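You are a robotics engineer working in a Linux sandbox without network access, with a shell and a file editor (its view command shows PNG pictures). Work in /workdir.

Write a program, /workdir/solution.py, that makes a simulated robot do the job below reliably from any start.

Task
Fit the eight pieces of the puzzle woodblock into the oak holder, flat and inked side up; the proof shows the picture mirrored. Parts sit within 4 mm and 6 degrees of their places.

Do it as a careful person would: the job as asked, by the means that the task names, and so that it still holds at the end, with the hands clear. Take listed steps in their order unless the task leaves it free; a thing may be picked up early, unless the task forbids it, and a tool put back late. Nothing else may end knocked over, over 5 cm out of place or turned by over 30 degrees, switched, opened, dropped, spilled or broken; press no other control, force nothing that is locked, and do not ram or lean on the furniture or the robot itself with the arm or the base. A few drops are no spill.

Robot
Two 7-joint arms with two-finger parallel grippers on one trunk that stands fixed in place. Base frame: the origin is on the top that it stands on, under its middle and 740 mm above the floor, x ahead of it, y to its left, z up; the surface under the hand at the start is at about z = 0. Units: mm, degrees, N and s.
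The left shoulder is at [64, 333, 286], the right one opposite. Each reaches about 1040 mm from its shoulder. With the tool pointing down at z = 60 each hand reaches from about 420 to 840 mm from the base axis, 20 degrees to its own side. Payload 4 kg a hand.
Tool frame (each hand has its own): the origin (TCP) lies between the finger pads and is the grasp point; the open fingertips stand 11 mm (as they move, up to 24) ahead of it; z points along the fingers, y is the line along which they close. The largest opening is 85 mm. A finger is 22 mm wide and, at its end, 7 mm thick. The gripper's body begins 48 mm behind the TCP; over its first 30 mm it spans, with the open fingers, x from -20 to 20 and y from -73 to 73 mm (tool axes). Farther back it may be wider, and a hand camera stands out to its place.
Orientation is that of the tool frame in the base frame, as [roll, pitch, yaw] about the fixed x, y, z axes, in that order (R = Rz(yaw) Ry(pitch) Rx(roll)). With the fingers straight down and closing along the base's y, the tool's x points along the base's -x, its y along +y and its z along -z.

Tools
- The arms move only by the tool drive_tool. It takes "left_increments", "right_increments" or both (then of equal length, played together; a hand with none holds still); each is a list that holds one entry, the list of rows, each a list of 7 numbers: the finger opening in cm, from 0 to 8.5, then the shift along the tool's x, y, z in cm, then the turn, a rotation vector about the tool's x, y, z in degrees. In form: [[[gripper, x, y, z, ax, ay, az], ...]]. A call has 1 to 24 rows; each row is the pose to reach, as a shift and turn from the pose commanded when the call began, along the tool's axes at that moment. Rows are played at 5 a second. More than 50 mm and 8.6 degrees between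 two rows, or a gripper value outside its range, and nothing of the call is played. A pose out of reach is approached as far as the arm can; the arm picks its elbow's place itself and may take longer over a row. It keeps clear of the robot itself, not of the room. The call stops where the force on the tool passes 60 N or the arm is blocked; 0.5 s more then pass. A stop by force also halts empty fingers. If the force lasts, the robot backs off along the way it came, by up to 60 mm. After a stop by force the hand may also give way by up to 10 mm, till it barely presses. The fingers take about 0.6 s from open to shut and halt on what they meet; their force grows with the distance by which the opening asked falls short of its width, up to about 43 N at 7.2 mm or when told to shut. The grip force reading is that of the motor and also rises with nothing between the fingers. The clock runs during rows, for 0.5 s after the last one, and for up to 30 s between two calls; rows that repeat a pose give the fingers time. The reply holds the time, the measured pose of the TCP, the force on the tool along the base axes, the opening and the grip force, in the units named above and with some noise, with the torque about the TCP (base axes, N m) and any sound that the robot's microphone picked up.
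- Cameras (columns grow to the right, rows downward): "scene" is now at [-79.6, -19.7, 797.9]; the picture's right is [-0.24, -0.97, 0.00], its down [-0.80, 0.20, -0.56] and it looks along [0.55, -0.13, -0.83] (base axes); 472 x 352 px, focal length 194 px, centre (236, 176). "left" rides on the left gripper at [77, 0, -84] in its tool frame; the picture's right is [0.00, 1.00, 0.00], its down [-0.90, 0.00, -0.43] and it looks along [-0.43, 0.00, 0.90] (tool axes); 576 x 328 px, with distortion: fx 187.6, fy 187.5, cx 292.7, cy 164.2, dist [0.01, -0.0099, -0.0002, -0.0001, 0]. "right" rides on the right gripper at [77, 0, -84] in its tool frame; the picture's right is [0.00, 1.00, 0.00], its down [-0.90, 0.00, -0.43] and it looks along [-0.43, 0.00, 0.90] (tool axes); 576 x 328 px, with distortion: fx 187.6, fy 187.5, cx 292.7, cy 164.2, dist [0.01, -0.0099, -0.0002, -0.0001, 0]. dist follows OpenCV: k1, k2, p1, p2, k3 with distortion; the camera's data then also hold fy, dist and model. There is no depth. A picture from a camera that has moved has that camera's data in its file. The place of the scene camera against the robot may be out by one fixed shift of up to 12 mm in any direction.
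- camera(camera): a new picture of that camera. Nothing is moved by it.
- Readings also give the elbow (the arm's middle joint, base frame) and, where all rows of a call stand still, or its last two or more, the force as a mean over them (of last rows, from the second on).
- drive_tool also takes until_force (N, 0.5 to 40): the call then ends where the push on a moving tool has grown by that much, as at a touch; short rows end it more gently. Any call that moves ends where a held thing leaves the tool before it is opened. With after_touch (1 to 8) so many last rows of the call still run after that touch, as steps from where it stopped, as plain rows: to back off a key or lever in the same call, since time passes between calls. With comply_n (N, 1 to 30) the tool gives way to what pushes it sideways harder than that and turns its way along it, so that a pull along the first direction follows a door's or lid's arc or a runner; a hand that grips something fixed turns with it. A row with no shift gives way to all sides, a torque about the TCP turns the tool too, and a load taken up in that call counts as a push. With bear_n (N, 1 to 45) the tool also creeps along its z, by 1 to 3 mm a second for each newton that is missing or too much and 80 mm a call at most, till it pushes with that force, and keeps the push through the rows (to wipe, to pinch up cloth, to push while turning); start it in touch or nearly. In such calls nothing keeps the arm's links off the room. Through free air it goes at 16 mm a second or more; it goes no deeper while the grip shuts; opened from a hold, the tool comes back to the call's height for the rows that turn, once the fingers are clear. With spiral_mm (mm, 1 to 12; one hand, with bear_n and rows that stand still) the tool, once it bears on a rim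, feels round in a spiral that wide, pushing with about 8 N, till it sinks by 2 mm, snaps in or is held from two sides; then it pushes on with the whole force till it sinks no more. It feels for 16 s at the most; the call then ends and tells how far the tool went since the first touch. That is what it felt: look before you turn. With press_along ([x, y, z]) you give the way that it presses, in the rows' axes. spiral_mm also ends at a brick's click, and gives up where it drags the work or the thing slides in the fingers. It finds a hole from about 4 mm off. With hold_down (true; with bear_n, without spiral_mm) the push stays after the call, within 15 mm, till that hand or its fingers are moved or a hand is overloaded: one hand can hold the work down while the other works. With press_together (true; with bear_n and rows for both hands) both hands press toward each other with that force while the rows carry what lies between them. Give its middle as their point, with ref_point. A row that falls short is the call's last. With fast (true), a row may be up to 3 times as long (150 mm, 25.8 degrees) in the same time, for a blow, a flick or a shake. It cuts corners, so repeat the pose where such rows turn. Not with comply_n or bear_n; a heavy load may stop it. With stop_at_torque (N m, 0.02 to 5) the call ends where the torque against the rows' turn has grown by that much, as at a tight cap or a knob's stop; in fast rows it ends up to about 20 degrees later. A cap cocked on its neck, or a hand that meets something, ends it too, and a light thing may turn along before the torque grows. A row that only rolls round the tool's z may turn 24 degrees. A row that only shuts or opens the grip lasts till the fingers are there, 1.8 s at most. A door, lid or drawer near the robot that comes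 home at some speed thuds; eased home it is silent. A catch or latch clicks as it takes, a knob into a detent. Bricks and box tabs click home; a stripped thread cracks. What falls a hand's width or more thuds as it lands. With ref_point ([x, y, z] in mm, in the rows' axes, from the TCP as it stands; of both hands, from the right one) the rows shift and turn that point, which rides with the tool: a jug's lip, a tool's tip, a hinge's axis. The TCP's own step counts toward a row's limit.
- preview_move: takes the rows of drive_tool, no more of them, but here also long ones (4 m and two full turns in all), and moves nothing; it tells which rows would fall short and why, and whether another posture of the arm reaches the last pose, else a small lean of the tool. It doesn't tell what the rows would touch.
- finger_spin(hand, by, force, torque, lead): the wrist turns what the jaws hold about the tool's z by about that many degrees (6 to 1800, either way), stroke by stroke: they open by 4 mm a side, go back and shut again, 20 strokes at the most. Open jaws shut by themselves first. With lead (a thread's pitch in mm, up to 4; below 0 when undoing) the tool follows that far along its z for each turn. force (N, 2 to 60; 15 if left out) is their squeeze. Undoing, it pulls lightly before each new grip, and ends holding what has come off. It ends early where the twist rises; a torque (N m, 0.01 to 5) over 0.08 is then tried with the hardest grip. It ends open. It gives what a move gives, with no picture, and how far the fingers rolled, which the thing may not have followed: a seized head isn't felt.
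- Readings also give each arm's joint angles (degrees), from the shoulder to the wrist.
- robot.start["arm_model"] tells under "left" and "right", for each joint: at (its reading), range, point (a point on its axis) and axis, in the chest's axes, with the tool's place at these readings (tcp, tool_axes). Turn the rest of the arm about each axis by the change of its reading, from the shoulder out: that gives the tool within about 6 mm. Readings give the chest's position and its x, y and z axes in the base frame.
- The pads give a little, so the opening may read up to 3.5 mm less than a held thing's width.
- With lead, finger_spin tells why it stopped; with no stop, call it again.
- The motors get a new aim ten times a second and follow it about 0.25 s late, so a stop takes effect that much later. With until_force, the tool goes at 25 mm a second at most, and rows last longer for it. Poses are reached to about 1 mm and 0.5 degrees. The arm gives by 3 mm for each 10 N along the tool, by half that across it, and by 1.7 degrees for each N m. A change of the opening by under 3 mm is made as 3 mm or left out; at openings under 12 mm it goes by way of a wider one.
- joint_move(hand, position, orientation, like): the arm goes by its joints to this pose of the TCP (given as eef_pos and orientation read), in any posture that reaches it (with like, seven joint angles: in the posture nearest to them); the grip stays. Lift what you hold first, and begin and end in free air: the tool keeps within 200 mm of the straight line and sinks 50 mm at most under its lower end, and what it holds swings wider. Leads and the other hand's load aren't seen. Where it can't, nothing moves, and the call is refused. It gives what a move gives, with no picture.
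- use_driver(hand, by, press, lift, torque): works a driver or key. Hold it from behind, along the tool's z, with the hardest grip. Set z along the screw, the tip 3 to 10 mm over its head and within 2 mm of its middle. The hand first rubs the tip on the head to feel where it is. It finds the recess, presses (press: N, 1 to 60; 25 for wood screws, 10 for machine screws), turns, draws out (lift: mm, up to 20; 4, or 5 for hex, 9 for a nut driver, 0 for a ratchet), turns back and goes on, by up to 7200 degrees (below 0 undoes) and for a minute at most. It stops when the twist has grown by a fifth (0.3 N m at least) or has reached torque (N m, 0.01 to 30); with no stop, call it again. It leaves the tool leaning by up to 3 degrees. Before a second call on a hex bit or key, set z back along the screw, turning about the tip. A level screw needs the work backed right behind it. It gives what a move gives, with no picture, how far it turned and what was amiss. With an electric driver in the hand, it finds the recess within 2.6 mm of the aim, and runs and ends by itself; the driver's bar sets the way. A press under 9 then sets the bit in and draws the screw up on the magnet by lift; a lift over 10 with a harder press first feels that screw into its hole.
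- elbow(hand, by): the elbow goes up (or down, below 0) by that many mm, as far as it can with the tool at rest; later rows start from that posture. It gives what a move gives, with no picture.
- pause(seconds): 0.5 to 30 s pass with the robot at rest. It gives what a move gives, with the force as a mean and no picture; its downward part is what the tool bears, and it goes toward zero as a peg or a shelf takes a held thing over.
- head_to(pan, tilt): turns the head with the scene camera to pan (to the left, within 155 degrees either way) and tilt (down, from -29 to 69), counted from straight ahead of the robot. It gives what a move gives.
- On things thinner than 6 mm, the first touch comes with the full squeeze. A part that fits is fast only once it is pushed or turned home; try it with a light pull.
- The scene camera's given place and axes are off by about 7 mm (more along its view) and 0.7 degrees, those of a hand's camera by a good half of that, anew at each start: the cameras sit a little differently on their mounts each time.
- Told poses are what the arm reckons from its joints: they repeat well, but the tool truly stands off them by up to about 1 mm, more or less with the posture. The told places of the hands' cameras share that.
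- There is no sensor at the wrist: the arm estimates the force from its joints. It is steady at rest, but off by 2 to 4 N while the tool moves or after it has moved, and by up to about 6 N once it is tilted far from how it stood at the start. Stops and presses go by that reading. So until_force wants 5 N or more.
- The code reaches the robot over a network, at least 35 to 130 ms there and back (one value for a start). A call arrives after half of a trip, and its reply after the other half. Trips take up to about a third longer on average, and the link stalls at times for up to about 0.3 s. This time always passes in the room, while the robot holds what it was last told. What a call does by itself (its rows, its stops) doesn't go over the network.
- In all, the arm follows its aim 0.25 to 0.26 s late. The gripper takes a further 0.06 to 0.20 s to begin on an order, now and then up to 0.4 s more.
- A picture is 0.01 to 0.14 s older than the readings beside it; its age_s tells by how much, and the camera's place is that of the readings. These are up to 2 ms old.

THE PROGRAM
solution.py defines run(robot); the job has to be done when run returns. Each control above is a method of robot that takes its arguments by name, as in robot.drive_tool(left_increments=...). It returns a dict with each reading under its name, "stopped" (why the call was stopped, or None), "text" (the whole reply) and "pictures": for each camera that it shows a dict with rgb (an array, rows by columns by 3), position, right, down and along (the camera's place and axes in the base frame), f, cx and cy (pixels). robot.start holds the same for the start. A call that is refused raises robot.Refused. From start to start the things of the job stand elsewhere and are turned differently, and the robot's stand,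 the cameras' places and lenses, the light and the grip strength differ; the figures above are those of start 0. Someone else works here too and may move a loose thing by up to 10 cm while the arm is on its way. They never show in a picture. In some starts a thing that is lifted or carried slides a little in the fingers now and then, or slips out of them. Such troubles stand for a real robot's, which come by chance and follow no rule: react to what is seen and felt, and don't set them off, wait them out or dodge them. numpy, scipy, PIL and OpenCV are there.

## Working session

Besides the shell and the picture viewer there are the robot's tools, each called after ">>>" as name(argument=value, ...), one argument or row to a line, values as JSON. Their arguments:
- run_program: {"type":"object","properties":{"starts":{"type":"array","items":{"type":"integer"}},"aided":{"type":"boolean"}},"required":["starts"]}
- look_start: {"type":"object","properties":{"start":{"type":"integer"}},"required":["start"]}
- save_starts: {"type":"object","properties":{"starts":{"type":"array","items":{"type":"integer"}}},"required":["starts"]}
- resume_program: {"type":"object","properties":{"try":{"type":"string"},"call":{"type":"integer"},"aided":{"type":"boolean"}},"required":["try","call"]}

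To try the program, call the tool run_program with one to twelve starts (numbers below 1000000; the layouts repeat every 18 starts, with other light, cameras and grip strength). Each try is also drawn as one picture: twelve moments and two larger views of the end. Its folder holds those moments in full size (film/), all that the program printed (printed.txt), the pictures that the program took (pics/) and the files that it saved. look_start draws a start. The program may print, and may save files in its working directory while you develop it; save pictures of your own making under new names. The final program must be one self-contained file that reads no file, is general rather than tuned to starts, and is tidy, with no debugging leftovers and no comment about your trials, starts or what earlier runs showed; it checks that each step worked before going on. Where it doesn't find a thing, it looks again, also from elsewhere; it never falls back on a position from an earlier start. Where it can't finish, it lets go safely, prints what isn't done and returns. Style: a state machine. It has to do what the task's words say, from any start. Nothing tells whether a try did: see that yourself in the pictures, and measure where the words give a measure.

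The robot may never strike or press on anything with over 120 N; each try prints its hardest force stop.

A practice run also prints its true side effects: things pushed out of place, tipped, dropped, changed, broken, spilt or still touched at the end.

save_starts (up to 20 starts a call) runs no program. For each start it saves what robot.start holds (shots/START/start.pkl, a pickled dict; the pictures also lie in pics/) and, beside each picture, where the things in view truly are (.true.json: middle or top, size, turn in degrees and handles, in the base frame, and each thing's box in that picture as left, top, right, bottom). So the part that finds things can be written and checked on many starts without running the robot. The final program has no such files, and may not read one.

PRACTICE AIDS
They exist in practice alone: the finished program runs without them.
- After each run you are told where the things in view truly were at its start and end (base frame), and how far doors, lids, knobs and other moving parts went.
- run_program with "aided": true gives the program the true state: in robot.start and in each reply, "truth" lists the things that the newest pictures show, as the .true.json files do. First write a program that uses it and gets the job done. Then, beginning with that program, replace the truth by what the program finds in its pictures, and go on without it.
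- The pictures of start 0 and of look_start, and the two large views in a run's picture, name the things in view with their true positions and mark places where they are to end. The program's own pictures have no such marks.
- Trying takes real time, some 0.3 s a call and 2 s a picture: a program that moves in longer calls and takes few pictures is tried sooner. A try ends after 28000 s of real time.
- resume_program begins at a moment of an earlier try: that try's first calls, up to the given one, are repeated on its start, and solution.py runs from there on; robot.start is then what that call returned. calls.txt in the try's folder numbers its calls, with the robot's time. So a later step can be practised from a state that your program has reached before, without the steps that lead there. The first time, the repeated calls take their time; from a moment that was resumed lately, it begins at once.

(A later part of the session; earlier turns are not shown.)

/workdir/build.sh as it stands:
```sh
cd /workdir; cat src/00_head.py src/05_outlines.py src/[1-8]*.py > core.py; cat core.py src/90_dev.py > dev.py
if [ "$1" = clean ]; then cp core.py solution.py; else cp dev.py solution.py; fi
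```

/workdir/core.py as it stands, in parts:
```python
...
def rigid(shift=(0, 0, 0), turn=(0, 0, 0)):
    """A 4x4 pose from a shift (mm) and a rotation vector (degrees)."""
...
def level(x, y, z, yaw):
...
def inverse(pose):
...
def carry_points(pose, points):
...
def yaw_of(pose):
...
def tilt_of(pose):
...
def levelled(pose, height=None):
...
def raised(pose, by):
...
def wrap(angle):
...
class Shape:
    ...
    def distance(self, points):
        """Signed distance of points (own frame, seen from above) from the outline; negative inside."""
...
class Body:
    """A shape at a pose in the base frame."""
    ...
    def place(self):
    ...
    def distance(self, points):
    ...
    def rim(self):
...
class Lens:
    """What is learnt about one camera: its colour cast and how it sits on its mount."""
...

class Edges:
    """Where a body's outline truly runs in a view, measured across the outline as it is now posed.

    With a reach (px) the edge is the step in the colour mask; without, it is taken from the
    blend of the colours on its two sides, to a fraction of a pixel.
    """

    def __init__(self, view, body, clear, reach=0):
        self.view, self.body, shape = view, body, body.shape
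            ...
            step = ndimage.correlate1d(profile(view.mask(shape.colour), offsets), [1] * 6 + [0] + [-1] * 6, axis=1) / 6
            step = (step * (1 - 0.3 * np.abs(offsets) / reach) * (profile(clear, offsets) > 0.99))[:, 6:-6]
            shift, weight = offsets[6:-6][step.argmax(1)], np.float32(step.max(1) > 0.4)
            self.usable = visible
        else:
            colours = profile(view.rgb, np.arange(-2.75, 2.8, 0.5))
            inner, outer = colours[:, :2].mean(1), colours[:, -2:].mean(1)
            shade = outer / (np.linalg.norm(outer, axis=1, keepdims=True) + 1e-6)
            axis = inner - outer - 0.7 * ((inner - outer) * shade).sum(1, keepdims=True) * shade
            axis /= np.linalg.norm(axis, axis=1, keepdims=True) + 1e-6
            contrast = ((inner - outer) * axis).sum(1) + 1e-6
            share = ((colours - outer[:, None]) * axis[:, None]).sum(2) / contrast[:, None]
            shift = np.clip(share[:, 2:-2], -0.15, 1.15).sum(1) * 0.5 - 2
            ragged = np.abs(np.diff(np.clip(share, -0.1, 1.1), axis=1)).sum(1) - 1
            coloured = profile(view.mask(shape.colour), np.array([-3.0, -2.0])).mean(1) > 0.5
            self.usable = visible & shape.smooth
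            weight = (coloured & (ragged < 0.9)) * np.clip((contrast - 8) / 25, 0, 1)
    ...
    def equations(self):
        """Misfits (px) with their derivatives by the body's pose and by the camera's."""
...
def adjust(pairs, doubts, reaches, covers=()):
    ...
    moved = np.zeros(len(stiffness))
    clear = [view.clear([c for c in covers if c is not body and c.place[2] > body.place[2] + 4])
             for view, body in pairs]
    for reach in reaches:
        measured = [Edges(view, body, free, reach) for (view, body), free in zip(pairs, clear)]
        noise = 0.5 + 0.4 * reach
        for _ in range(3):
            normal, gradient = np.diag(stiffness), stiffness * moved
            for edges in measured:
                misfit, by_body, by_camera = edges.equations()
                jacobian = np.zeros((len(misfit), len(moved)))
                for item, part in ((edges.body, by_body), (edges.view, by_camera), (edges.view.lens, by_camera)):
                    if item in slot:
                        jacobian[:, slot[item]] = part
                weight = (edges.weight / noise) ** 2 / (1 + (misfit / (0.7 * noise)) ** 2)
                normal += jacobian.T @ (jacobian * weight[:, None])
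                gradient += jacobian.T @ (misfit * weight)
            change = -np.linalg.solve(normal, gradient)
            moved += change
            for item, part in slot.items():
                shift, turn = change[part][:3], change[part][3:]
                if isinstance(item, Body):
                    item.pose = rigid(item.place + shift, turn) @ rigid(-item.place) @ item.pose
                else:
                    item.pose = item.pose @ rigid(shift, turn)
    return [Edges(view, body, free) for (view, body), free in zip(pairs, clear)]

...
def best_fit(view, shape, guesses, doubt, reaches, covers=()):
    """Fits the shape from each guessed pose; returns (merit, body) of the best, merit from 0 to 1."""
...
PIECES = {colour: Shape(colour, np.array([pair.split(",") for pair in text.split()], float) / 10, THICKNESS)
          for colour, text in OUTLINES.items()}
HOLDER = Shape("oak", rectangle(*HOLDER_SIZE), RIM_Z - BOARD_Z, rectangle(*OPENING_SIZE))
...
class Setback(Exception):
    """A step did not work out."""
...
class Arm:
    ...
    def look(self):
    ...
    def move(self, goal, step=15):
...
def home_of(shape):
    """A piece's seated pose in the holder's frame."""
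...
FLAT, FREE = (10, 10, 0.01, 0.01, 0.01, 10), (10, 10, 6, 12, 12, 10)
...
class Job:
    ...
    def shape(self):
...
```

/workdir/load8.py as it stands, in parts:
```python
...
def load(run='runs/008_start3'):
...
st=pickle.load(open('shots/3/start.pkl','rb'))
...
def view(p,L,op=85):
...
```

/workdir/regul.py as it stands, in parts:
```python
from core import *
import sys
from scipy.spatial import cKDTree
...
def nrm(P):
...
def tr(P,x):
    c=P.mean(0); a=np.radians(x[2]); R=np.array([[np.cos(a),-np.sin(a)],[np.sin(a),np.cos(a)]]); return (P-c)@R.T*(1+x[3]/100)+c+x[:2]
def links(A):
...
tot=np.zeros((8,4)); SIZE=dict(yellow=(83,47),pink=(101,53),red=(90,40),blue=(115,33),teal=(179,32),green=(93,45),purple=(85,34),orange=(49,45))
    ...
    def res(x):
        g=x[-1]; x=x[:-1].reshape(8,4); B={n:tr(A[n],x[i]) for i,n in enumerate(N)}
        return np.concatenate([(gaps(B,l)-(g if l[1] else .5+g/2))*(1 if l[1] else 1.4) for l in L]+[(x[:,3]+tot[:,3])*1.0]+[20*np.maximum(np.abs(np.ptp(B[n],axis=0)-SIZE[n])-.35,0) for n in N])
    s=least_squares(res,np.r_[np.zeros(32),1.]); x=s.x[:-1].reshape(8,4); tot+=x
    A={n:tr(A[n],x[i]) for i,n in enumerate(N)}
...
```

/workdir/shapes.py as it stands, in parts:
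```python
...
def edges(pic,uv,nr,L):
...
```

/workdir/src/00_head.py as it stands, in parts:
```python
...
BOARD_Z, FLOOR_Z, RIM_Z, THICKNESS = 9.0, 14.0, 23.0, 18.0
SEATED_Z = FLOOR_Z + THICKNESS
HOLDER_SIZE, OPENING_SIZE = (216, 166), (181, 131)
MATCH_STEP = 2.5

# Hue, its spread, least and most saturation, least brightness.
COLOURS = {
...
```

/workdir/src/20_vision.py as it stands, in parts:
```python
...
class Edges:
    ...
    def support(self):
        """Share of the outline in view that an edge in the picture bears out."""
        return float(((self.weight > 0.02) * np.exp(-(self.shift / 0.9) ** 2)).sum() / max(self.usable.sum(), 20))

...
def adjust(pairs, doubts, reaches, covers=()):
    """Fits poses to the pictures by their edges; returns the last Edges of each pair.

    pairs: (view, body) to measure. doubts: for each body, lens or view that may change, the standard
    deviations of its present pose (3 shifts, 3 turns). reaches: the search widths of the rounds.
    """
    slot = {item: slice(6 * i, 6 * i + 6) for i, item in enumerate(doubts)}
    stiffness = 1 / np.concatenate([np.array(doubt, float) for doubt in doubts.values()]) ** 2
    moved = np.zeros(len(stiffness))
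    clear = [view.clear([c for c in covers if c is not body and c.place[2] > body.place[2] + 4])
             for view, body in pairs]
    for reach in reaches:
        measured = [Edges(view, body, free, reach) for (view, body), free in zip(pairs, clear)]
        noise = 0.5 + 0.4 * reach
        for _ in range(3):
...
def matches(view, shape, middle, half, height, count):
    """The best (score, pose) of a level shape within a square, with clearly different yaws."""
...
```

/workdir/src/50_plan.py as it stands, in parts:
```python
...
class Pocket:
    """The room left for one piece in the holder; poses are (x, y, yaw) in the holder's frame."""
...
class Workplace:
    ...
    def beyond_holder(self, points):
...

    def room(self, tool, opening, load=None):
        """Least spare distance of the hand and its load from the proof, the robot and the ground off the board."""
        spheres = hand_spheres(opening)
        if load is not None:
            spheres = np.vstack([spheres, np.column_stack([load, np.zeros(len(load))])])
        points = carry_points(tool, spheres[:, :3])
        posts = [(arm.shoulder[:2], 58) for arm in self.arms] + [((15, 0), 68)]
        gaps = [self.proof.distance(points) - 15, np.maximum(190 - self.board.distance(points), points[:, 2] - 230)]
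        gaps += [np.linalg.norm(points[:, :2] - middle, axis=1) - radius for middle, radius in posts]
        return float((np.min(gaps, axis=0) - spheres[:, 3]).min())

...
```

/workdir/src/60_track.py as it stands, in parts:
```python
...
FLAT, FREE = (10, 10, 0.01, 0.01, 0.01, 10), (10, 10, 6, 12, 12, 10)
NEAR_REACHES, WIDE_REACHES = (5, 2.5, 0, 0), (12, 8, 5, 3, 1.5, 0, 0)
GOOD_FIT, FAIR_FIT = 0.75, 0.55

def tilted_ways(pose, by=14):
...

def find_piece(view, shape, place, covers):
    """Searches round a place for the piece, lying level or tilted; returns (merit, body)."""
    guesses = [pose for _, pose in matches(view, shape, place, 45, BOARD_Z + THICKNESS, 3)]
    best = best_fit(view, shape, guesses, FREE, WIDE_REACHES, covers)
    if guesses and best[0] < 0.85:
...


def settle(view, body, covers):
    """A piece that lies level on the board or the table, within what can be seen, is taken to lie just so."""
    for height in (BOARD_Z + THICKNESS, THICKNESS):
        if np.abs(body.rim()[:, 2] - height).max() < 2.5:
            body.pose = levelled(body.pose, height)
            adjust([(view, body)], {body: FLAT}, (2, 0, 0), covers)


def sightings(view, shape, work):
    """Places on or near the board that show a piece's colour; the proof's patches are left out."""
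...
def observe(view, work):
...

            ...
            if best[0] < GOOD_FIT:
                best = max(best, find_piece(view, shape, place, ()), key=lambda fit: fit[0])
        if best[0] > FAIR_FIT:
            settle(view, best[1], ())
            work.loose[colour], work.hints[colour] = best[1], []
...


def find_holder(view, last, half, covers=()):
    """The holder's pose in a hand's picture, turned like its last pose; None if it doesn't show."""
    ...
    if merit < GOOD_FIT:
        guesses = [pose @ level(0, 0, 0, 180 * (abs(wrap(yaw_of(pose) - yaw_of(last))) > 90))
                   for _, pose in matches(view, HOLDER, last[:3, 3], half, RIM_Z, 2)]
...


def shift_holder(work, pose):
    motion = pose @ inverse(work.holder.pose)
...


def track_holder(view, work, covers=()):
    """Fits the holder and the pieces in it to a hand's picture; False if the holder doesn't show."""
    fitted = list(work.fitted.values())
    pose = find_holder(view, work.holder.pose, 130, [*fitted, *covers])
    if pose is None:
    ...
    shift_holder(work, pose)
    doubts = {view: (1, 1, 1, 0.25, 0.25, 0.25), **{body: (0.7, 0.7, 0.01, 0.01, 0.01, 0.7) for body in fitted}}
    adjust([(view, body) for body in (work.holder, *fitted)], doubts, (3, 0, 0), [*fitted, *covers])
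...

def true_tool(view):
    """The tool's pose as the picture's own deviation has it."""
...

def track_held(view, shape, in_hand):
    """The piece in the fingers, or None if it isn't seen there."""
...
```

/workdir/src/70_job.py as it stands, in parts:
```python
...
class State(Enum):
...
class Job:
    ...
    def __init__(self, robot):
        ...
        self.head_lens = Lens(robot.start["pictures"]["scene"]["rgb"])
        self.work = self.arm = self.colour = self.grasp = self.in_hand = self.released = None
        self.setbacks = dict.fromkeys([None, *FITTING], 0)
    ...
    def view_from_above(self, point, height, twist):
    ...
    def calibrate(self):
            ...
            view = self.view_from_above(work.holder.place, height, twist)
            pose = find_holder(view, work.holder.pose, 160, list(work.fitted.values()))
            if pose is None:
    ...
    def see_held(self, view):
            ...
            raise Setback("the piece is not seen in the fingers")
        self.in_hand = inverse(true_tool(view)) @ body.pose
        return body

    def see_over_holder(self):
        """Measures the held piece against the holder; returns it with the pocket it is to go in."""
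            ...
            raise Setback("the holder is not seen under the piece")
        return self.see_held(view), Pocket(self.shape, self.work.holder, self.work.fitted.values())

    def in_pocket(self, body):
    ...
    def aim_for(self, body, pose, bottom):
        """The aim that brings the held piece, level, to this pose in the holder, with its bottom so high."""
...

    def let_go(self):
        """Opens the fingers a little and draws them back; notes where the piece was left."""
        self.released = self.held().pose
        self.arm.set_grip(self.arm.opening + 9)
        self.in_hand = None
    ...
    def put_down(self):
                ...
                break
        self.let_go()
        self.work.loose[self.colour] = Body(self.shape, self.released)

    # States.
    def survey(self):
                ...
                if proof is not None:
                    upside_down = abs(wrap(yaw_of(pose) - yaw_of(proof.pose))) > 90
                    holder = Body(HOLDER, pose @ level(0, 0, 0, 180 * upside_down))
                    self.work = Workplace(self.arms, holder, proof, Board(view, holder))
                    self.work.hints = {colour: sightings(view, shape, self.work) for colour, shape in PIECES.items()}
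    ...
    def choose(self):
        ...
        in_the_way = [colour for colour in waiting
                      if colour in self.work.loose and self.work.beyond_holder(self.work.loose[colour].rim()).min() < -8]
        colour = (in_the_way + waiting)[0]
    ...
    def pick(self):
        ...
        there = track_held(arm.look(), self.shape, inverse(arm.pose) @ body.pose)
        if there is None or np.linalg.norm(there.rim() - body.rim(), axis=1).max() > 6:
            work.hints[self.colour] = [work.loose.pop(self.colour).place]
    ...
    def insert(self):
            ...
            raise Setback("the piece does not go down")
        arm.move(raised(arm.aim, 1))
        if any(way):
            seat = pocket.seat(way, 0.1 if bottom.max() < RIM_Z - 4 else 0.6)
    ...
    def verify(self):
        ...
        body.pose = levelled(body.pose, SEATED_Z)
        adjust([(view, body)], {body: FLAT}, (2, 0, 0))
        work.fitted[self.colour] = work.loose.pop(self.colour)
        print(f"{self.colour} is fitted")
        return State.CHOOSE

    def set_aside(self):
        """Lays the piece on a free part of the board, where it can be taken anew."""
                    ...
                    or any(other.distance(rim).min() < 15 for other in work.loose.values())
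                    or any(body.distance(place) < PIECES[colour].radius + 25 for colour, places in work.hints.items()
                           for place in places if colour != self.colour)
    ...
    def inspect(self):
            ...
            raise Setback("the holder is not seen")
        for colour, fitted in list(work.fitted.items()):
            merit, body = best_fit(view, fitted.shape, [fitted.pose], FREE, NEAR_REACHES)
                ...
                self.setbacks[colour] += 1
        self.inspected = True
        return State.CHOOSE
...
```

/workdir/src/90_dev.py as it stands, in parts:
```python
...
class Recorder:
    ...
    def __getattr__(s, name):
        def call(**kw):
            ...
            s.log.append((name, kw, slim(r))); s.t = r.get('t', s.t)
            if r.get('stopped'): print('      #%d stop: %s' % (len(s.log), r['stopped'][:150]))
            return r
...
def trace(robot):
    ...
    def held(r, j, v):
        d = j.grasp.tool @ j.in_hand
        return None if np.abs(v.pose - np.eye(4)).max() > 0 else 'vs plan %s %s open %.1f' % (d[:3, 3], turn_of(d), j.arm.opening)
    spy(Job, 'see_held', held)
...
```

View /workdir/v/a.png

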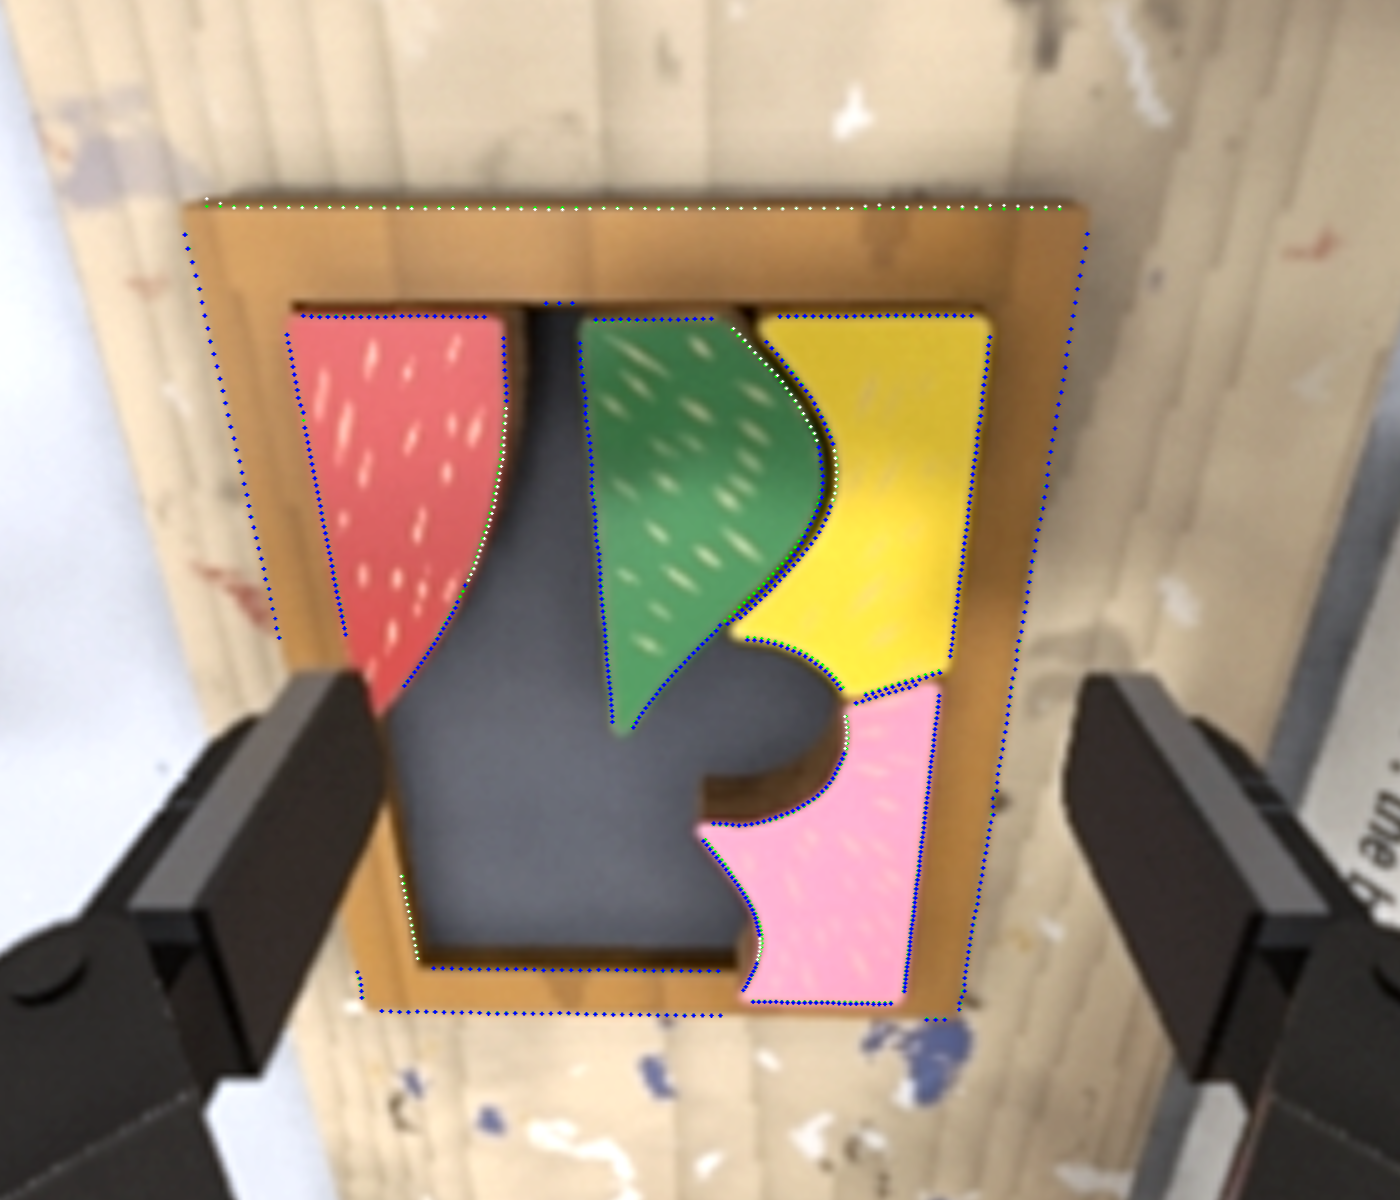

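```bash
cd /workdir; export OMP_NUM_THREADS=1; python - <<'E'
s=open('src/20_vision.py').read()
s=s.replace("axis = inner - outer - 0.7 * ((inner","axis = inner - outer - (SHADE[0] if shape.hollow else SHADE[1]) * ((inner")
s=s.replace("class Edges:","SHADE = [0.7, 0.7]\nSWELL = [1e-3]\n\n\nclass Edges:")
old=s[s.index("            for edges in measured:\n"):s.index("            change = -np.linalg.solve")]
new='''            for edges in measured:
                misfit, by_body, by_camera = edges.equations()
                jacobian = np.zeros((len(misfit), len(moved)))
                for item, part in ((edges.body, by_body), (edges.view, by_camera), (edges.view.lens, by_camera)):
                    if item in slot:
                        jacobian[:, slot[item]] = part
                weight = (edges.weight / noise) ** 2 / (1 + (misfit / (0.7 * noise)) ** 2)
                swell, total = weight @ jacobian, weight.sum() + 1 / SWELL[0] ** 2
                normal += jacobian.T @ (jacobian * weight[:, None]) - np.outer(swell, swell) / total
                gradient += jacobian.T @ (misfit * weight) - swell * (misfit @ weight) / total
'''
s=s.replace(old,new); open('src/20_vision.py','w').write(s)
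E
sh build.sh; cat > t_bias.py <<'E'
from load8 import *
import core
P=load(); L=Lens(st['pictures']['right']['rgb']); L.pose=rigid([-0.74,2.85,3.29],[-0.19,-0.15,-0.02]); L.calibrated=True
H=level(340.4,10.4,23,-90.2)
loose={'pink':level(425,-198,27,-82),'red':level(331,-374,27,-9.5),'purple':level(488.6,-290.8,27,11.3),'yellow':level(355.2,207.9,27,-143),'green':level(282,359,27,-140.3),'teal':level(463,249.3,27,-89.7),'orange':level(377.4,373,27,-104.4)}
cases=[(17,'red',58),(20,'red',58),(133,'pink',57),(136,'pink',57),(133,'purple',57),(155,'teal',85),(157,'teal',47),(157,'yellow',47),(160,'yellow',47),(157,'orange',47),(230,'green',63),(233,'green',63),(230,'orange',63),(288,'purple',52),(291,'purple',52)]
cases=[(c,n,o,loose[n]) for c,n,o in cases]+[(c,n,85,H@home_of(PIECES[n])) for c,ns in((38,['red']),(153,['red','pink']),(177,['red','pink','yellow']),(262,['red','pink','yellow','green']),(266,['green','yellow']),(270,['green'])) for n in ns]
print(' '*10,' '.join(f'{c}{n[:2]:>2}'.rjust(9) for c,n,_,_ in cases))
for sh in (.7,.9,1.0):
  for sw in (1e-3,.15,1.):
    core.SHADE[1]=sh; core.SWELL[0]=sw; out=[]; e=[]
    for c,n,o,p in cases:
        v=view(P[c],L,o); m,b=best_fit(v,PIECES[n],[p],FREE,(6,3,0,0,0))
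        out.append(f'{b.place[2]-p[2,3]:5.1f}/{tilt_of(b.pose):3.1f}'); e.append((b.place[2]-p[2,3],np.abs(b.rim()[:,2]-p[2,3]).max(),m))
    e=np.array(e); print(sh,sw,'mean %.2f sd %.2f rim %.2f merit %.2f'%(e[:,0].mean(),e[:,0].std(),e[:,1].mean(),e[:,2].mean())); print(' '*10,' '.join(out))
E
python t_bias.py
```

```text
                17re      20re     133pi     136pi     133pu     155te     157te     157ye     160ye     157or     230gr     233gr     230or     288pu     291pu      38re     153re     153pi     177re     177pi     177ye     262re     262pi     262ye     262gr     266gr     266ye     270gr
0.7 0.001 mean 1.65 sd 2.09 rim 2.81 merit 0.96
             1.2/1.8   1.2/1.1   0.9/0.6   1.1/0.3   0.9/1.0   0.9/0.9   1.0/1.4   1.4/0.2   1.2/0.3   1.0/0.2  -1.5/0.7  -0.5/1.5   2.0/0.4  -0.6/0.6  -0.1/1.4   1.2/0.3  -0.2/1.5   1.2/0.3   1.9/0.8   3.0/0.8   2.0/0.2  -0.3/1.5   3.0/1.1   1.9/0.5   6.5/5.8   6.8/6.4   1.4/2.2   7.5/7.6
0.7 0.15 mean 1.59 sd 1.97 rim 2.76 merit 0.96
             1.3/1.8   1.2/1.0   1.3/0.3   1.3/0.3   0.9/0.7   1.0/0.7   1.1/1.3   1.3/0.2   1.4/0.4   1.0/0.3  -1.6/0.9  -0.6/1.4   1.9/0.4  -0.6/0.6  -0.2/1.4   1.3/0.3  -0.2/1.4   1.1/0.3   1.8/0.8   3.0/0.9   1.9/0.2  -0.4/1.4   2.4/1.0   1.9/0.5   6.2/5.9   6.4/6.5   1.4/2.1   6.9/7.6
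0.7 1.0 mean 0.78 sd 1.37 rim 2.28 merit 0.92
             2.3/1.6   1.1/1.0   1.5/0.2   1.4/0.2   0.6/0.9   1.1/0.4   2.8/0.7   1.1/0.2   2.1/0.6   0.7/0.3  -2.5/1.2  -2.6/0.9   0.6/0.4  -0.8/0.5  -0.7/1.6   2.3/0.6  -0.7/1.4   1.1/0.3   0.0/0.6   3.1/0.9   1.7/0.2  -1.1/1.3   1.0/0.6   1.9/0.5   0.9/5.9   1.0/6.3   1.2/1.5   0.7/6.3
0.9 0.001 mean 1.23 sd 1.26 rim 2.07 merit 0.98
             1.0/1.5   1.2/1.3   1.2/0.1   1.2/0.2   0.9/0.9   0.9/1.0   0.9/1.3   1.6/0.4   1.3/0.4   1.9/0.6  -1.5/0.6  -0.6/1.0   2.0/0.4  -0.7/0.4  -0.3/1.6   2.0/1.2  -0.5/1.1   1.6/0.6   3.1/1.7   3.5/1.0   2.3/0.3   0.5/0.9   3.3/1.1   2.9/1.0   0.5/2.5   0.8/0.4   2.8/2.2   0.4/2.0
0.9 0.15 mean 1.13 sd 1.16 rim 1.97 merit 0.98
             1.2/1.5   1.4/1.3   1.5/0.2   1.4/0.1   0.9/0.8   0.9/0.9   1.1/1.2   1.5/0.3   1.5/0.4   2.0/0.6  -1.6/0.5  -0.7/0.9   1.9/0.4  -1.0/0.4  -0.3/1.6   2.0/1.2  -0.5/1.1   1.4/0.4   2.9/1.6   3.2/0.9   2.0/0.2   0.4/0.9   2.6/0.9   2.3/0.6   0.5/2.5   0.7/0.6   2.2/1.8   0.3/2.0
0.9 1.0 mean 0.69 sd 1.33 rim 1.79 merit 0.95
             2.5/1.3   2.5/2.1   1.7/0.3   1.5/0.1   0.7/0.9   1.1/0.6   2.6/0.6   1.1/0.2   1.8/0.5   1.4/0.8  -2.2/0.3  -2.0/0.5   0.6/0.5  -1.6/0.4  -0.4/1.7   2.1/1.2  -0.5/0.9   1.3/0.3   0.3/1.4   2.5/0.7   1.6/0.2  -1.0/1.0   0.7/0.5   1.0/0.4   0.2/2.7  -0.1/0.5   0.4/1.2  -0.4/2.0
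1.0 0.001 mean 1.61 sd 2.22 rim 3.40 merit 0.97
             1.0/1.5   1.1/1.3   1.8/0.7   1.4/0.5   0.9/0.9   0.8/1.1   0.9/1.2   2.0/0.8   1.6/0.5   2.8/0.9  -1.6/1.9  -0.7/0.8   2.1/0.5  -1.1/1.4  -0.6/1.5   2.7/2.4  -0.6/4.1   2.8/1.7   5.4/3.4   4.6/1.3   4.2/1.4   2.6/2.3   4.1/1.2   4.9/2.8  -1.3/1.4  -1.5/2.8   6.3/4.8  -1.6/3.5
1.0 0.15 mean 1.38 sd 1.91 rim 3.12 merit 0.97
             1.2/1.4   1.5/1.4   1.9/0.8   1.5/0.5   0.9/0.8   0.9/0.9   1.1/1.2   1.8/0.7   1.5/0.5   2.7/0.8  -1.6/1.8  -0.7/0.8   2.0/0.5  -1.4/1.6  -0.5/1.5   2.6/2.5  -0.6/4.1   2.2/1.4   4.9/3.3   3.7/1.0   3.0/0.8   2.2/2.3   3.2/1.0   3.8/2.2  -1.2/1.4  -1.4/3.4   5.1/4.3  -1.6/3.6
1.0 1.0 mean 0.79 sd 1.38 rim 2.31 merit 0.94
             2.7/1.0   3.3/2.4   2.0/0.9   1.5/0.6   0.6/0.9   1.0/0.7   2.6/0.6   0.7/0.5   1.1/0.4   2.5/1.2  -1.6/1.8  -0.0/1.0   0.6/0.4  -2.4/2.1  -0.3/1.5   1.9/2.7  -0.5/3.4   1.9/1.2   1.0/2.8   2.0/0.7   1.1/0.2  -0.3/2.0   0.8/0.4   1.4/0.8  -0.6/1.6  -1.1/3.1   1.4/2.9  -1.2/3.8
```

```bash
cd /workdir; export OMP_NUM_THREADS=1; python - <<'E'
s=open('regul.py').read()
s=s.replace("return (P-c)@R.T*(1+x[3]/100)+c+x[:2]","return (P+nrm(P)*x[4]-c)@R.T*(1+x[3]/100)+c+x[:2]").replace("(8,4)","(8,5)").replace("reshape(8,4)","reshape(8,5)").replace("np.zeros(32)","np.zeros(40)")
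s=s.replace("[(x[:,3]+tot[:,3])*1.0]+[20*","[(x[:,3]+tot[:,3])*8,(x[:,4]+tot[:,4])*3]+[3*")
open('regul.py','w').write(s)
E
python regul.py assembly1.pkl assembly2.pkl; python gaps.py assembly2.pkl | grep -v '^  '; python export.py assembly2.pkl >/dev/null; sh build.sh; sed -i 's/for sh in (.7,.9,1.0)/for sh in (.8,.88)/; s/for sw in (1e-3,.15,1.)/for sw in (1e-3,.25,.5,1.)/' t_bias.py; python t_bias.py
```

```text
                17re      20re     133pi     136pi     133pu     155te     157te     157ye     160ye     157or     230gr     233gr     230or     288pu     291pu      38re     153re     153pi     177re     177pi     177ye     262re     262pi     262ye     262gr     266gr     266ye     270gr
0.8 0.001 mean 1.41 sd 1.37 rim 2.34 merit 0.97
             1.1/1.7   1.2/1.2   1.0/0.4   1.1/0.3   0.9/1.0   0.9/1.0   0.9/1.3   1.5/0.3   1.2/0.4   1.4/0.4  -1.5/0.2  -0.5/1.3   2.0/0.4  -0.6/0.5  -0.2/1.5   1.5/0.4  -0.4/0.9   1.3/0.3   2.2/1.0   3.1/0.9   2.1/0.2   0.1/1.1   3.1/1.1   2.2/0.3   4.0/4.1   3.8/3.4   1.7/1.9   4.1/4.2
0.8 0.25 mean 1.23 sd 1.23 rim 2.20 merit 0.97
             1.5/1.6   1.4/1.3   1.5/0.1   1.4/0.2   0.8/0.6   1.0/0.7   1.3/1.2   1.3/0.2   1.6/0.4   1.4/0.4  -1.8/0.4  -0.8/1.0   1.8/0.4  -0.9/0.5  -0.4/1.6   1.7/0.3  -0.4/0.8   1.2/0.3   1.7/0.9   2.9/0.8   1.8/0.2  -0.2/1.1   1.9/0.8   1.8/0.3   3.3/4.3   3.2/3.6   1.2/1.6   3.2/4.1
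0.8 0.5 mean 0.98 sd 1.17 rim 2.04 merit 0.96
             2.0/1.5   1.6/1.4   1.6/0.2   1.4/0.2   0.7/0.5   1.1/0.6   1.9/0.9   1.2/0.2   1.9/0.5   1.3/0.4  -2.2/0.6  -1.5/0.5   1.4/0.5  -1.0/0.4  -0.5/1.6   2.0/0.2  -0.5/0.6   1.2/0.3   1.0/0.9   3.0/0.9   1.7/0.2  -0.6/1.1   1.3/0.7   1.5/0.5   1.8/4.4   1.9/3.6   0.9/1.4   1.5/3.5
0.8 1.0 mean 0.69 sd 1.33 rim 1.98 merit 0.94
             2.4/1.4   1.8/1.5   1.6/0.2   1.4/0.2   0.6/0.9   1.1/0.5   2.6/0.6   1.1/0.2   1.9/0.5   1.0/0.5  -2.4/0.8  -2.4/0.7   0.6/0.5  -1.2/0.4  -0.6/1.6   2.2/0.2  -0.6/1.1   1.2/0.3   0.1/0.8   2.7/0.8   1.6/0.2  -1.1/1.1   0.9/0.6   1.4/0.6   0.3/4.5   0.3/3.4   0.7/1.2  -0.1/2.7
0.88 0.001 mean 1.23 sd 1.17 rim 2.05 merit 0.98
             1.0/1.5   1.2/1.3   1.1/0.2   1.2/0.2   0.9/0.9   0.9/1.0   0.9/1.3   1.6/0.3   1.3/0.4   1.8/0.6  -1.5/0.4  -0.5/1.1   2.0/0.4  -0.7/0.4  -0.3/1.6   1.8/0.9  -0.4/0.9   1.5/0.5   2.9/1.5   3.4/0.9   2.2/0.2   0.4/1.0   3.3/1.1   2.7/0.7   1.0/3.3   1.3/0.6   2.5/2.0   1.0/1.5
0.88 0.25 mean 1.06 sd 1.08 rim 1.90 merit 0.97
             1.5/1.5   1.6/1.5   1.6/0.2   1.4/0.1   0.8/0.6   1.0/0.8   1.3/1.1   1.4/0.2   1.7/0.4   1.8/0.6  -1.8/0.3  -0.8/0.8   1.8/0.4  -1.1/0.3  -0.4/1.6   2.0/1.0  -0.5/0.9   1.3/0.3   2.3/1.4   3.0/0.9   1.8/0.1   0.1/1.0   2.0/0.8   1.8/0.2   0.9/3.4   1.0/0.7   1.5/1.5   0.7/1.5
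0.88 0.5 mean 0.87 sd 1.17 rim 1.80 merit 0.97
             2.0/1.3   2.0/1.8   1.6/0.2   1.5/0.1   0.7/0.6   1.0/0.6   1.9/0.9   1.2/0.2   1.8/0.5   1.7/0.6  -2.1/0.2  -1.4/0.4   1.4/0.4  -1.4/0.4  -0.4/1.6   2.1/1.0  -0.5/0.9   1.3/0.3   1.3/1.3   2.8/0.8   1.7/0.2  -0.4/1.0   1.2/0.6   1.3/0.3   0.6/3.5   0.5/0.7   0.7/1.3   0.1/1.4
0.88 1.0 mean 0.68 sd 1.33 rim 1.79 merit 0.95
             2.5/1.3   2.4/1.9   1.7/0.3   1.5/0.1   0.7/0.8   1.1/0.6   2.6/0.6   1.1/0.2   1.8/0.5   1.3/0.7  -2.3/0.3  -2.1/0.5   0.6/0.5  -1.5/0.3  -0.4/1.7   2.2/0.9  -0.5/0.8   1.3/0.3   0.2/1.2   2.5/0.7   1.5/0.2  -1.0/1.0   0.8/0.5   1.1/0.4   0.2/3.6  -0.0/0.7   0.4/1.2  -0.4/1.5Traceback (most recent call last):
  File "/workdir/regul.py", line 6, in <module>
    A=pickle.load(open(sys.argv[1],'rb')); N=list(A)
      ^^^^^^
NameError: name 'pickle' is not defined. Did you forget to import 'pickle'?
Traceback (most recent call last):
  File "/workdir/gaps.py", line 3, in <module>
    A=pickle.load(open(sys.argv[1],'rb'))
      ^^^^^^
NameError: name 'pickle' is not defined. Did you forget to import 'pickle'?
```

```bash
cd /workdir; export OMP_NUM_THREADS=1; sed -i 's/^import sys/import sys,pickle/' regul.py gaps.py shapes2.py; python regul.py assembly1.pkl assembly2.pkl; python gaps.py assembly2.pkl | grep -v '^  '; python export.py assembly2.pkl >/dev/null; sh build.sh; sed -i 's/for sh in (.8,.88)/for sh in (.88,)/' t_bias.py; python t_bias.py
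```

```text
gap 0.9485437676687093 rms 0.15575834028359817
gap 0.9521368409065266 rms 0.1563865010343188
gap 0.9521901177604662 rms 0.1563739985393789
gap 0.95217760160058 rms 0.15639035274735993
{'yellow': [-0.34, 0.08, 0.15, -0.09, -0.07], 'pink': [0.17, 0.11, -0.04, -0.1, -0.15], 'red': [-0.2, -0.14, -0.11, -0.01, -0.25], 'blue': [-0.38, 0.06, 0.22, -0.05, 0.08], 'teal': [0.21, -0.37, 0.07, -0.12, 0.12], 'green': [0.44, 0.15, -0.03, 0.01, 0.39], 'purple': [-0.21, 0.04, 0.02, 0.0, 0.12], 'orange': [0.06, 0.6, -1.13, -0.01, -0.15]}
yellow [-89.51  18.02] [-6.51 64.5 ] [-49.41  47.22]
pink [-11.6   12.15] [89.52 64.52] [46.27 45.74]
red [-89.57 -64.54] [ -0.17 -24.84] [-54.34 -48.38]
blue [-25.2  -64.53] [ 89.51 -31.82] [ 35.31 -49.69]
teal [-89.51 -40.86] [89.51 -8.4 ] [  8.75 -21.66]
green [-89.57  -7.99] [ 3.27 37.37] [-51.77  10.16]
purple [ 4.22 -7.76] [89.54 26.56] [55.89  6.16]
orange [-20.31  -0.1 ] [28.51 44.72] [ 4.27 22.45]
                17re      20re     133pi     136pi     133pu     155te     157te     157ye     160ye     157or     230gr     233gr     230or     288pu     291pu      38re     153re     153pi     177re     177pi     177ye     262re     262pi     262ye     262gr     266gr     266ye     270gr
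0.88 0.001 mean 1.48 sd 1.72 rim 2.60 merit 0.98
             2.1/1.3   2.0/1.4   1.9/0.8   1.6/0.3   0.8/0.3   0.7/1.5  -0.2/2.1   2.1/0.8   1.7/0.6   1.4/0.4  -2.5/1.7  -1.3/0.3   1.8/0.7  -0.8/0.8  -0.3/1.6   2.9/0.7  -0.2/0.5   2.4/1.5   4.0/1.2   4.9/1.5   2.9/0.7   1.8/0.6   4.7/1.8   3.2/1.4   0.2/3.7   0.4/1.2   3.2/2.4   0.1/1.1
0.88 0.25 mean 1.02 sd 1.29 rim 1.96 merit 0.97
             2.2/1.3   1.8/1.2   1.3/0.4   1.3/0.3   0.8/0.3   0.9/1.1   0.1/1.8   1.0/0.3   1.3/0.5   1.4/0.4  -2.3/1.6  -1.4/0.4   1.6/0.7  -1.0/0.8  -0.1/1.6   2.7/0.9  -0.2/0.6   1.1/0.6   3.2/1.1   3.5/1.2   1.6/0.1   1.3/0.6   2.7/1.2   1.7/0.4   0.3/3.6   0.4/1.3   1.3/1.8   0.1/1.3
0.88 0.5 mean 0.71 sd 1.09 rim 1.66 merit 0.96
             2.4/1.3   1.6/1.1   1.1/0.3   1.3/0.3   0.8/0.6   1.0/0.9   0.7/1.3   0.3/0.3   1.0/0.4   1.3/0.4  -2.1/1.4  -1.7/0.6   1.2/0.6  -1.1/0.8  -0.0/1.6   2.2/0.8  -0.1/0.6   0.9/0.5   1.8/0.9   2.8/1.0   1.0/0.3   0.6/0.6   1.6/0.9   0.8/0.3   0.5/2.9   0.3/1.5  -0.0/1.5  -0.1/1.4
0.88 1.0 mean 0.48 sd 1.08 rim 1.56 merit 0.95
             2.6/1.3   1.4/0.9   1.1/0.3   1.3/0.3   0.7/0.7   1.0/0.8   1.2/0.9  -0.0/0.4   0.7/0.4   1.1/0.4  -2.0/1.3  -2.0/1.0   0.4/0.6  -1.1/0.8   0.0/1.6   1.9/1.1  -0.1/0.8   0.8/0.4   0.5/0.8   2.5/0.9   0.8/0.4  -0.3/0.7   1.1/0.8   0.5/0.5   0.3/3.1  -0.1/1.6  -0.6/1.3  -0.4/1.4
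```

```bash
cd /workdir; export OMP_NUM_THREADS=1; python - <<'E'
def sub(f,*pairs):
    s=open(f).read()
    for a,b in zip(pairs[::2],pairs[1::2]):
        assert a in s,(f,a); s=s.replace(a,b)
    open(f,'w').write(s)
open('sub.py','w').write('''def sub(f,*pairs):
    s=open(f).read()
    for a,b in zip(pairs[::2],pairs[1::2]):
        assert a in s,(f,a); s=s.replace(a,b)
    open(f,'w').write(s)
def cut(f,start,end,new):
    s=open(f).read(); i=s.index(start); j=s.index(end,i+1) if end else len(s); open(f,'w').write(s[:i]+new+s[j:])
''')
from sub import *
sub('src/20_vision.py',"(SHADE[0] if shape.hollow else SHADE[1])","(0.7 if shape.hollow else 0.88)","SHADE = [0.7, 0.7]\nSWELL = [1e-3]\n\n\n","","1 / SWELL[0] ** 2","1 / EDGE_SWELL ** 2",
"""        return float(((self.weight > 0.02) * np.exp(-(self.shift / 0.9) ** 2)).sum() / max(self.usable.sum(), 20))""",
"""        found = self.shift[self.weight > 0.02]
        swell = np.clip(np.median(found), -EDGE_SWELL, EDGE_SWELL) if len(found) else 0
        return float(np.exp(-((found - swell) / 0.9) ** 2).sum() / max(self.usable.sum(), 20))""",
"reaches: the search widths of the rounds.\n","reaches: the search widths of the rounds.\n    Each outline may seem a little swollen or shrunk all round, as bright and dark things do.\n")
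sub('src/00_head.py',"MATCH_STEP = 2.5\n","MATCH_STEP = 2.5\nEDGE_SWELL = 0.5\n")
sub('src/60_track.py',"GOOD_FIT, FAIR_FIT = 0.75, 0.55","GOOD_FIT, FAIR_FIT = 0.87, 0.62")
cut('src/60_track.py',"def find_piece","def settle",'''def better(*fits):
    return max(fits, key=lambda fit: fit[0])


def find_piece(view, shape, place):
    """Searches round a place for the piece, lying level or tilted; returns (merit, body)."""
    guesses = [pose for _, pose in matches(view, shape, place, 45, BOARD_Z + THICKNESS, 3)]
    if guesses and shape.radius < 30:
        guesses = [guesses[0] @ level(0, 0, 0, turn) for turn in range(0, 360, 30)]
    best = best_fit(view, shape, guesses, FREE, WIDE_REACHES)
    if guesses and best[0] < GOOD_FIT:
        start = guesses[0] if best[1] is None else levelled(best[1].pose)
        best = better(best, best_fit(view, shape, tilted_ways(start), FREE, WIDE_REACHES))
    return best


''')
sub('src/60_track.py',"def settle(view, body, covers):","def settle(view, body):","(2, 0, 0), covers)\n\n\ndef sight","(2, 0, 0))\n\n\ndef sight","settle(view, best[1], ())","settle(view, best[1])",
"max(best, find_piece(view, shape, place, ()), key=lambda fit: fit[0])","better(best, find_piece(view, shape, place))","height).max() < 2.5:","height).max() < 3:")
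cut('src/60_track.py',"def find_holder","def shift_holder",'''def turned_like(pose, other):
    """Of the holder's two ways round, the one nearer to the other pose."""
    return pose @ level(0, 0, 0, 180 * (abs(wrap(yaw_of(pose) - yaw_of(other))) > 90))


def find_holder(view, work, covers=()):
    """The holder's pose in a hand's picture; None if it doesn't show."""
    last = work.holder.pose
    doubt = (10, 10, 0.7 if view.lens.calibrated else 6, 0.3, 0.3, 10)

    def fit(guess, reaches):
        inside = [Body(body.shape, guess @ inverse(last) @ body.pose) for body in work.fitted.values()]
        return best_fit(view, HOLDER, [guess], doubt, reaches, [*inside, *covers])

    best = fit(last, (8, 4, 2, 0))
    if best[0] < 0.75:
        best = better(best, *(fit(turned_like(pose, last), WIDE_REACHES)
                              for _, pose in matches(view, HOLDER, last[:3, 3], 150, RIM_Z, 2)))
    return levelled(best[1].pose, RIM_Z) if best[0] > FAIR_FIT else None


''')
sub('src/60_track.py',"find_holder(view, work.holder.pose, 130, [*fitted, *covers])","find_holder(view, work, covers)","doubts = {view: (1, 1, 1, 0.25, 0.25, 0.25), **","doubts = {view: VIEW_DOUBT, **","NEAR_REACHES, WIDE","VIEW_DOUBT = (1, 1, 1, 0.25, 0.25, 0.25)\nNEAR_REACHES, WIDE")
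cut('src/60_track.py',"def track_held",None,'''def apart(body, pose):
    """The farthest that a point of a body's outline lies from where it would at this pose."""
    return float(np.linalg.norm(body.rim() - carry_points(pose, body.shape.points), axis=1).max())


def track_held(view, shape, in_hand):
    """The piece in the fingers, or None. Its height and tilt are taken as known unless it has plainly slid."""
    guess = true_tool(view) @ in_hand
    merit, body = best_fit(view, shape, [guess], (3, 3, 3, 3, 3, 3), (6, 3, 0, 0))
    if merit < GOOD_FIT:
        merit, body = better((merit, body), best_fit(view, shape, [guess, *tilted_ways(guess)], FREE, (20, *WIDE_REACHES)))
    if merit < FAIR_FIT:
        return None
    offset = inverse(guess) @ body.pose
    if np.abs(carry_points(offset, shape.points)[:, 2]).max() < 2.5:
        body.pose = guess @ levelled(offset, 0)
        adjust([(view, body)], {body: (3, 3, 0.2, 0.3, 0.3, 3)}, (3, 0, 0))
    return body


def examine(views, work, bodies):
    """Fits pieces in the holder, free in height and tilt, to pictures from several sides; returns their supports."""
    others = [body for body in (work.holder, *work.fitted.values()) if body not in bodies]
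    pairs = list(itertools.product(views, [*bodies, *others]))
    doubts = {**dict.fromkeys(views, VIEW_DOUBT), **dict.fromkeys(bodies, FREE)}
    edges = adjust(pairs, doubts, NEAR_REACHES, [*bodies, *others])
    return [max(measured.support() for measured in edges if measured.body is body) for body in bodies]


def in_place(body, holder):
    """Whether a piece lies flat on the holder's floor, at its place."""
    offset = inverse(holder.pose @ home_of(body.shape)) @ body.pose
    return (np.abs(body.rim()[:, 2] - SEATED_Z).max() < 3.2 and np.linalg.norm(offset[:2, 3]) < 3.6
            and abs(yaw_of(offset)) < 5)
''')
J='src/70_job.py'
sub(J,"find_holder(view, work.holder.pose, 160, list(work.fitted.values()))","find_holder(view, work)",
"pose @ level(0, 0, 0, 180 * (abs(wrap(yaw_of(pose) - yaw_of(last))) > 90))","turned_like(pose, last)",
"""                    upside_down = abs(wrap(yaw_of(pose) - yaw_of(proof.pose))) > 90
                    holder = Body(HOLDER, pose @ level(0, 0, 0, 180 * upside_down))
""","""                    holder = Body(HOLDER, turned_like(pose, proof.pose))
""","body.distance(place) <","body.distance([place])[0] <",
"""        self.in_hand = inverse(true_tool(view)) @ body.pose
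        return body""","""        if apart(body, true_tool(view) @ self.in_hand) > 2.5:
            self.in_hand = inverse(true_tool(view)) @ body.pose
        return body""","np.linalg.norm(there.rim() - body.rim(), axis=1).max() > 6","apart(there, body.pose) > 6",
"""        return self.see_held(view), Pocket(self.shape, self.work.holder, self.work.fitted.values())""",
"""        return self.see_held(view), self.pocket()

    def pocket(self):
        work = self.work
        return Pocket(self.shape, work.holder, [body for body in (*work.fitted.values(), *work.loose.values())
                                                if body.shape is not self.shape and work.on_holder(body)])""",
"self.work.beyond_holder(self.work.loose[colour].rim()).min() < -8]","self.work.on_holder(self.work.loose[colour])]")
sub('src/50_plan.py',"    def room(self","""    def on_holder(self, body):
        return self.beyond_holder(body.rim()).min() < -8

    def room(self""")
cut(J,"        arm.move(raised(arm.aim, 1))\n","    def set_aside",'''        arm.move(raised(arm.aim, 1.3))
        for _ in range(3 * any(way)):
            seat = pocket.seat(way, 0.1 if bottom.max() < RIM_Z - 4 else 0.6)
            if np.linalg.norm((seat - self.in_pocket(body)) * pocket.lever) < 0.7:
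                break
            goal = self.aim_for(body, seat, 0)
            arm.move(raised(goal, arm.aim[2, 3] - goal[2, 3]), step=1.5)
            body, pocket = self.see_over_holder()
        self.let_go(body.pose)
        return State.VERIFY

    def other_side(self, place):
        """A second picture of a place, from another side."""
        return self.view_from_above(place, 90, self.arm.twist - math.copysign(80, self.arm.twist))

    def verify(self):
        """Checks that the piece lies flat at its place; in doubt, from a second side too."""
        work, view = self.work, self.arm.look()
        seated = levelled(work.loose[self.colour].pose, SEATED_Z)
        if not track_holder(view, work, [Body(self.shape, seated)]):
            raise Setback("the holder is not seen")
        merit, body = best_fit(view, self.shape, [seated], FREE, NEAR_REACHES)
        if merit < GOOD_FIT:
            merit, body = better((merit, body), best_fit(view, self.shape, [seated, raised(seated, 9)], FREE, WIDE_REACHES))
        if merit < FAIR_FIT:
            work.hints[self.colour] = [work.loose.pop(self.colour).place]
            raise Setback("the piece is not seen in the holder")
        work.loose[self.colour] = body
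        if not in_place(body, work.holder):
            examine([view, self.other_side(body.place)], work, [body])
        if not in_place(body, work.holder):
            raise Setback("the piece is not seated")
        body.pose = levelled(body.pose, SEATED_Z)
        adjust([(view, body)], {body: FLAT}, (3, 0, 0))
        work.fitted[self.colour] = work.loose.pop(self.colour)
        print(f"{self.colour} is fitted")
        return State.CHOOSE

''')
sub(J,'''    def let_go(self):
        """Opens the fingers a little and draws them back; notes where the piece was left."""
        self.released = self.held().pose
''','''    def let_go(self, pose):
        """Opens the fingers a little and draws them back; notes where the piece was left."""
        self.work.loose[self.colour] = Body(self.shape, pose)
''','''        self.let_go()
        self.work.loose[self.colour] = Body(self.shape, self.released)
''','''        self.let_go(self.held().pose)
'''," = self.released = None"," = None")
cut(J,"        for colour, fitted in list(work.fitted.items()):","        self.inspected = True",'''        bodies = [Body(body.shape, body.pose) for body in work.fitted.values()]
        views = [view, self.other_side(work.holder.place)]
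        fitted, work.fitted = work.fitted, {}
        for body, support in zip(bodies, examine(views, work, bodies)):
            colour = body.shape.colour
            if support > 0.4 and in_place(body, work.holder):
                work.fitted[colour] = fitted[colour]
            else:
                print(f"{colour} is out of place")
                work.hints[colour] = [body.place]
                self.setbacks[colour] += 1
''')
sub('src/90_dev.py',"        d = j.grasp.tool @ j.in_hand\n","        d = j.grasp.tool @ inverse(true_tool(v)) @ r.pose\n","r['stopped'][:150]","r['stopped'][:90]")
E
sh build.sh; python -c "import dev"
```

```text
(no output)
```

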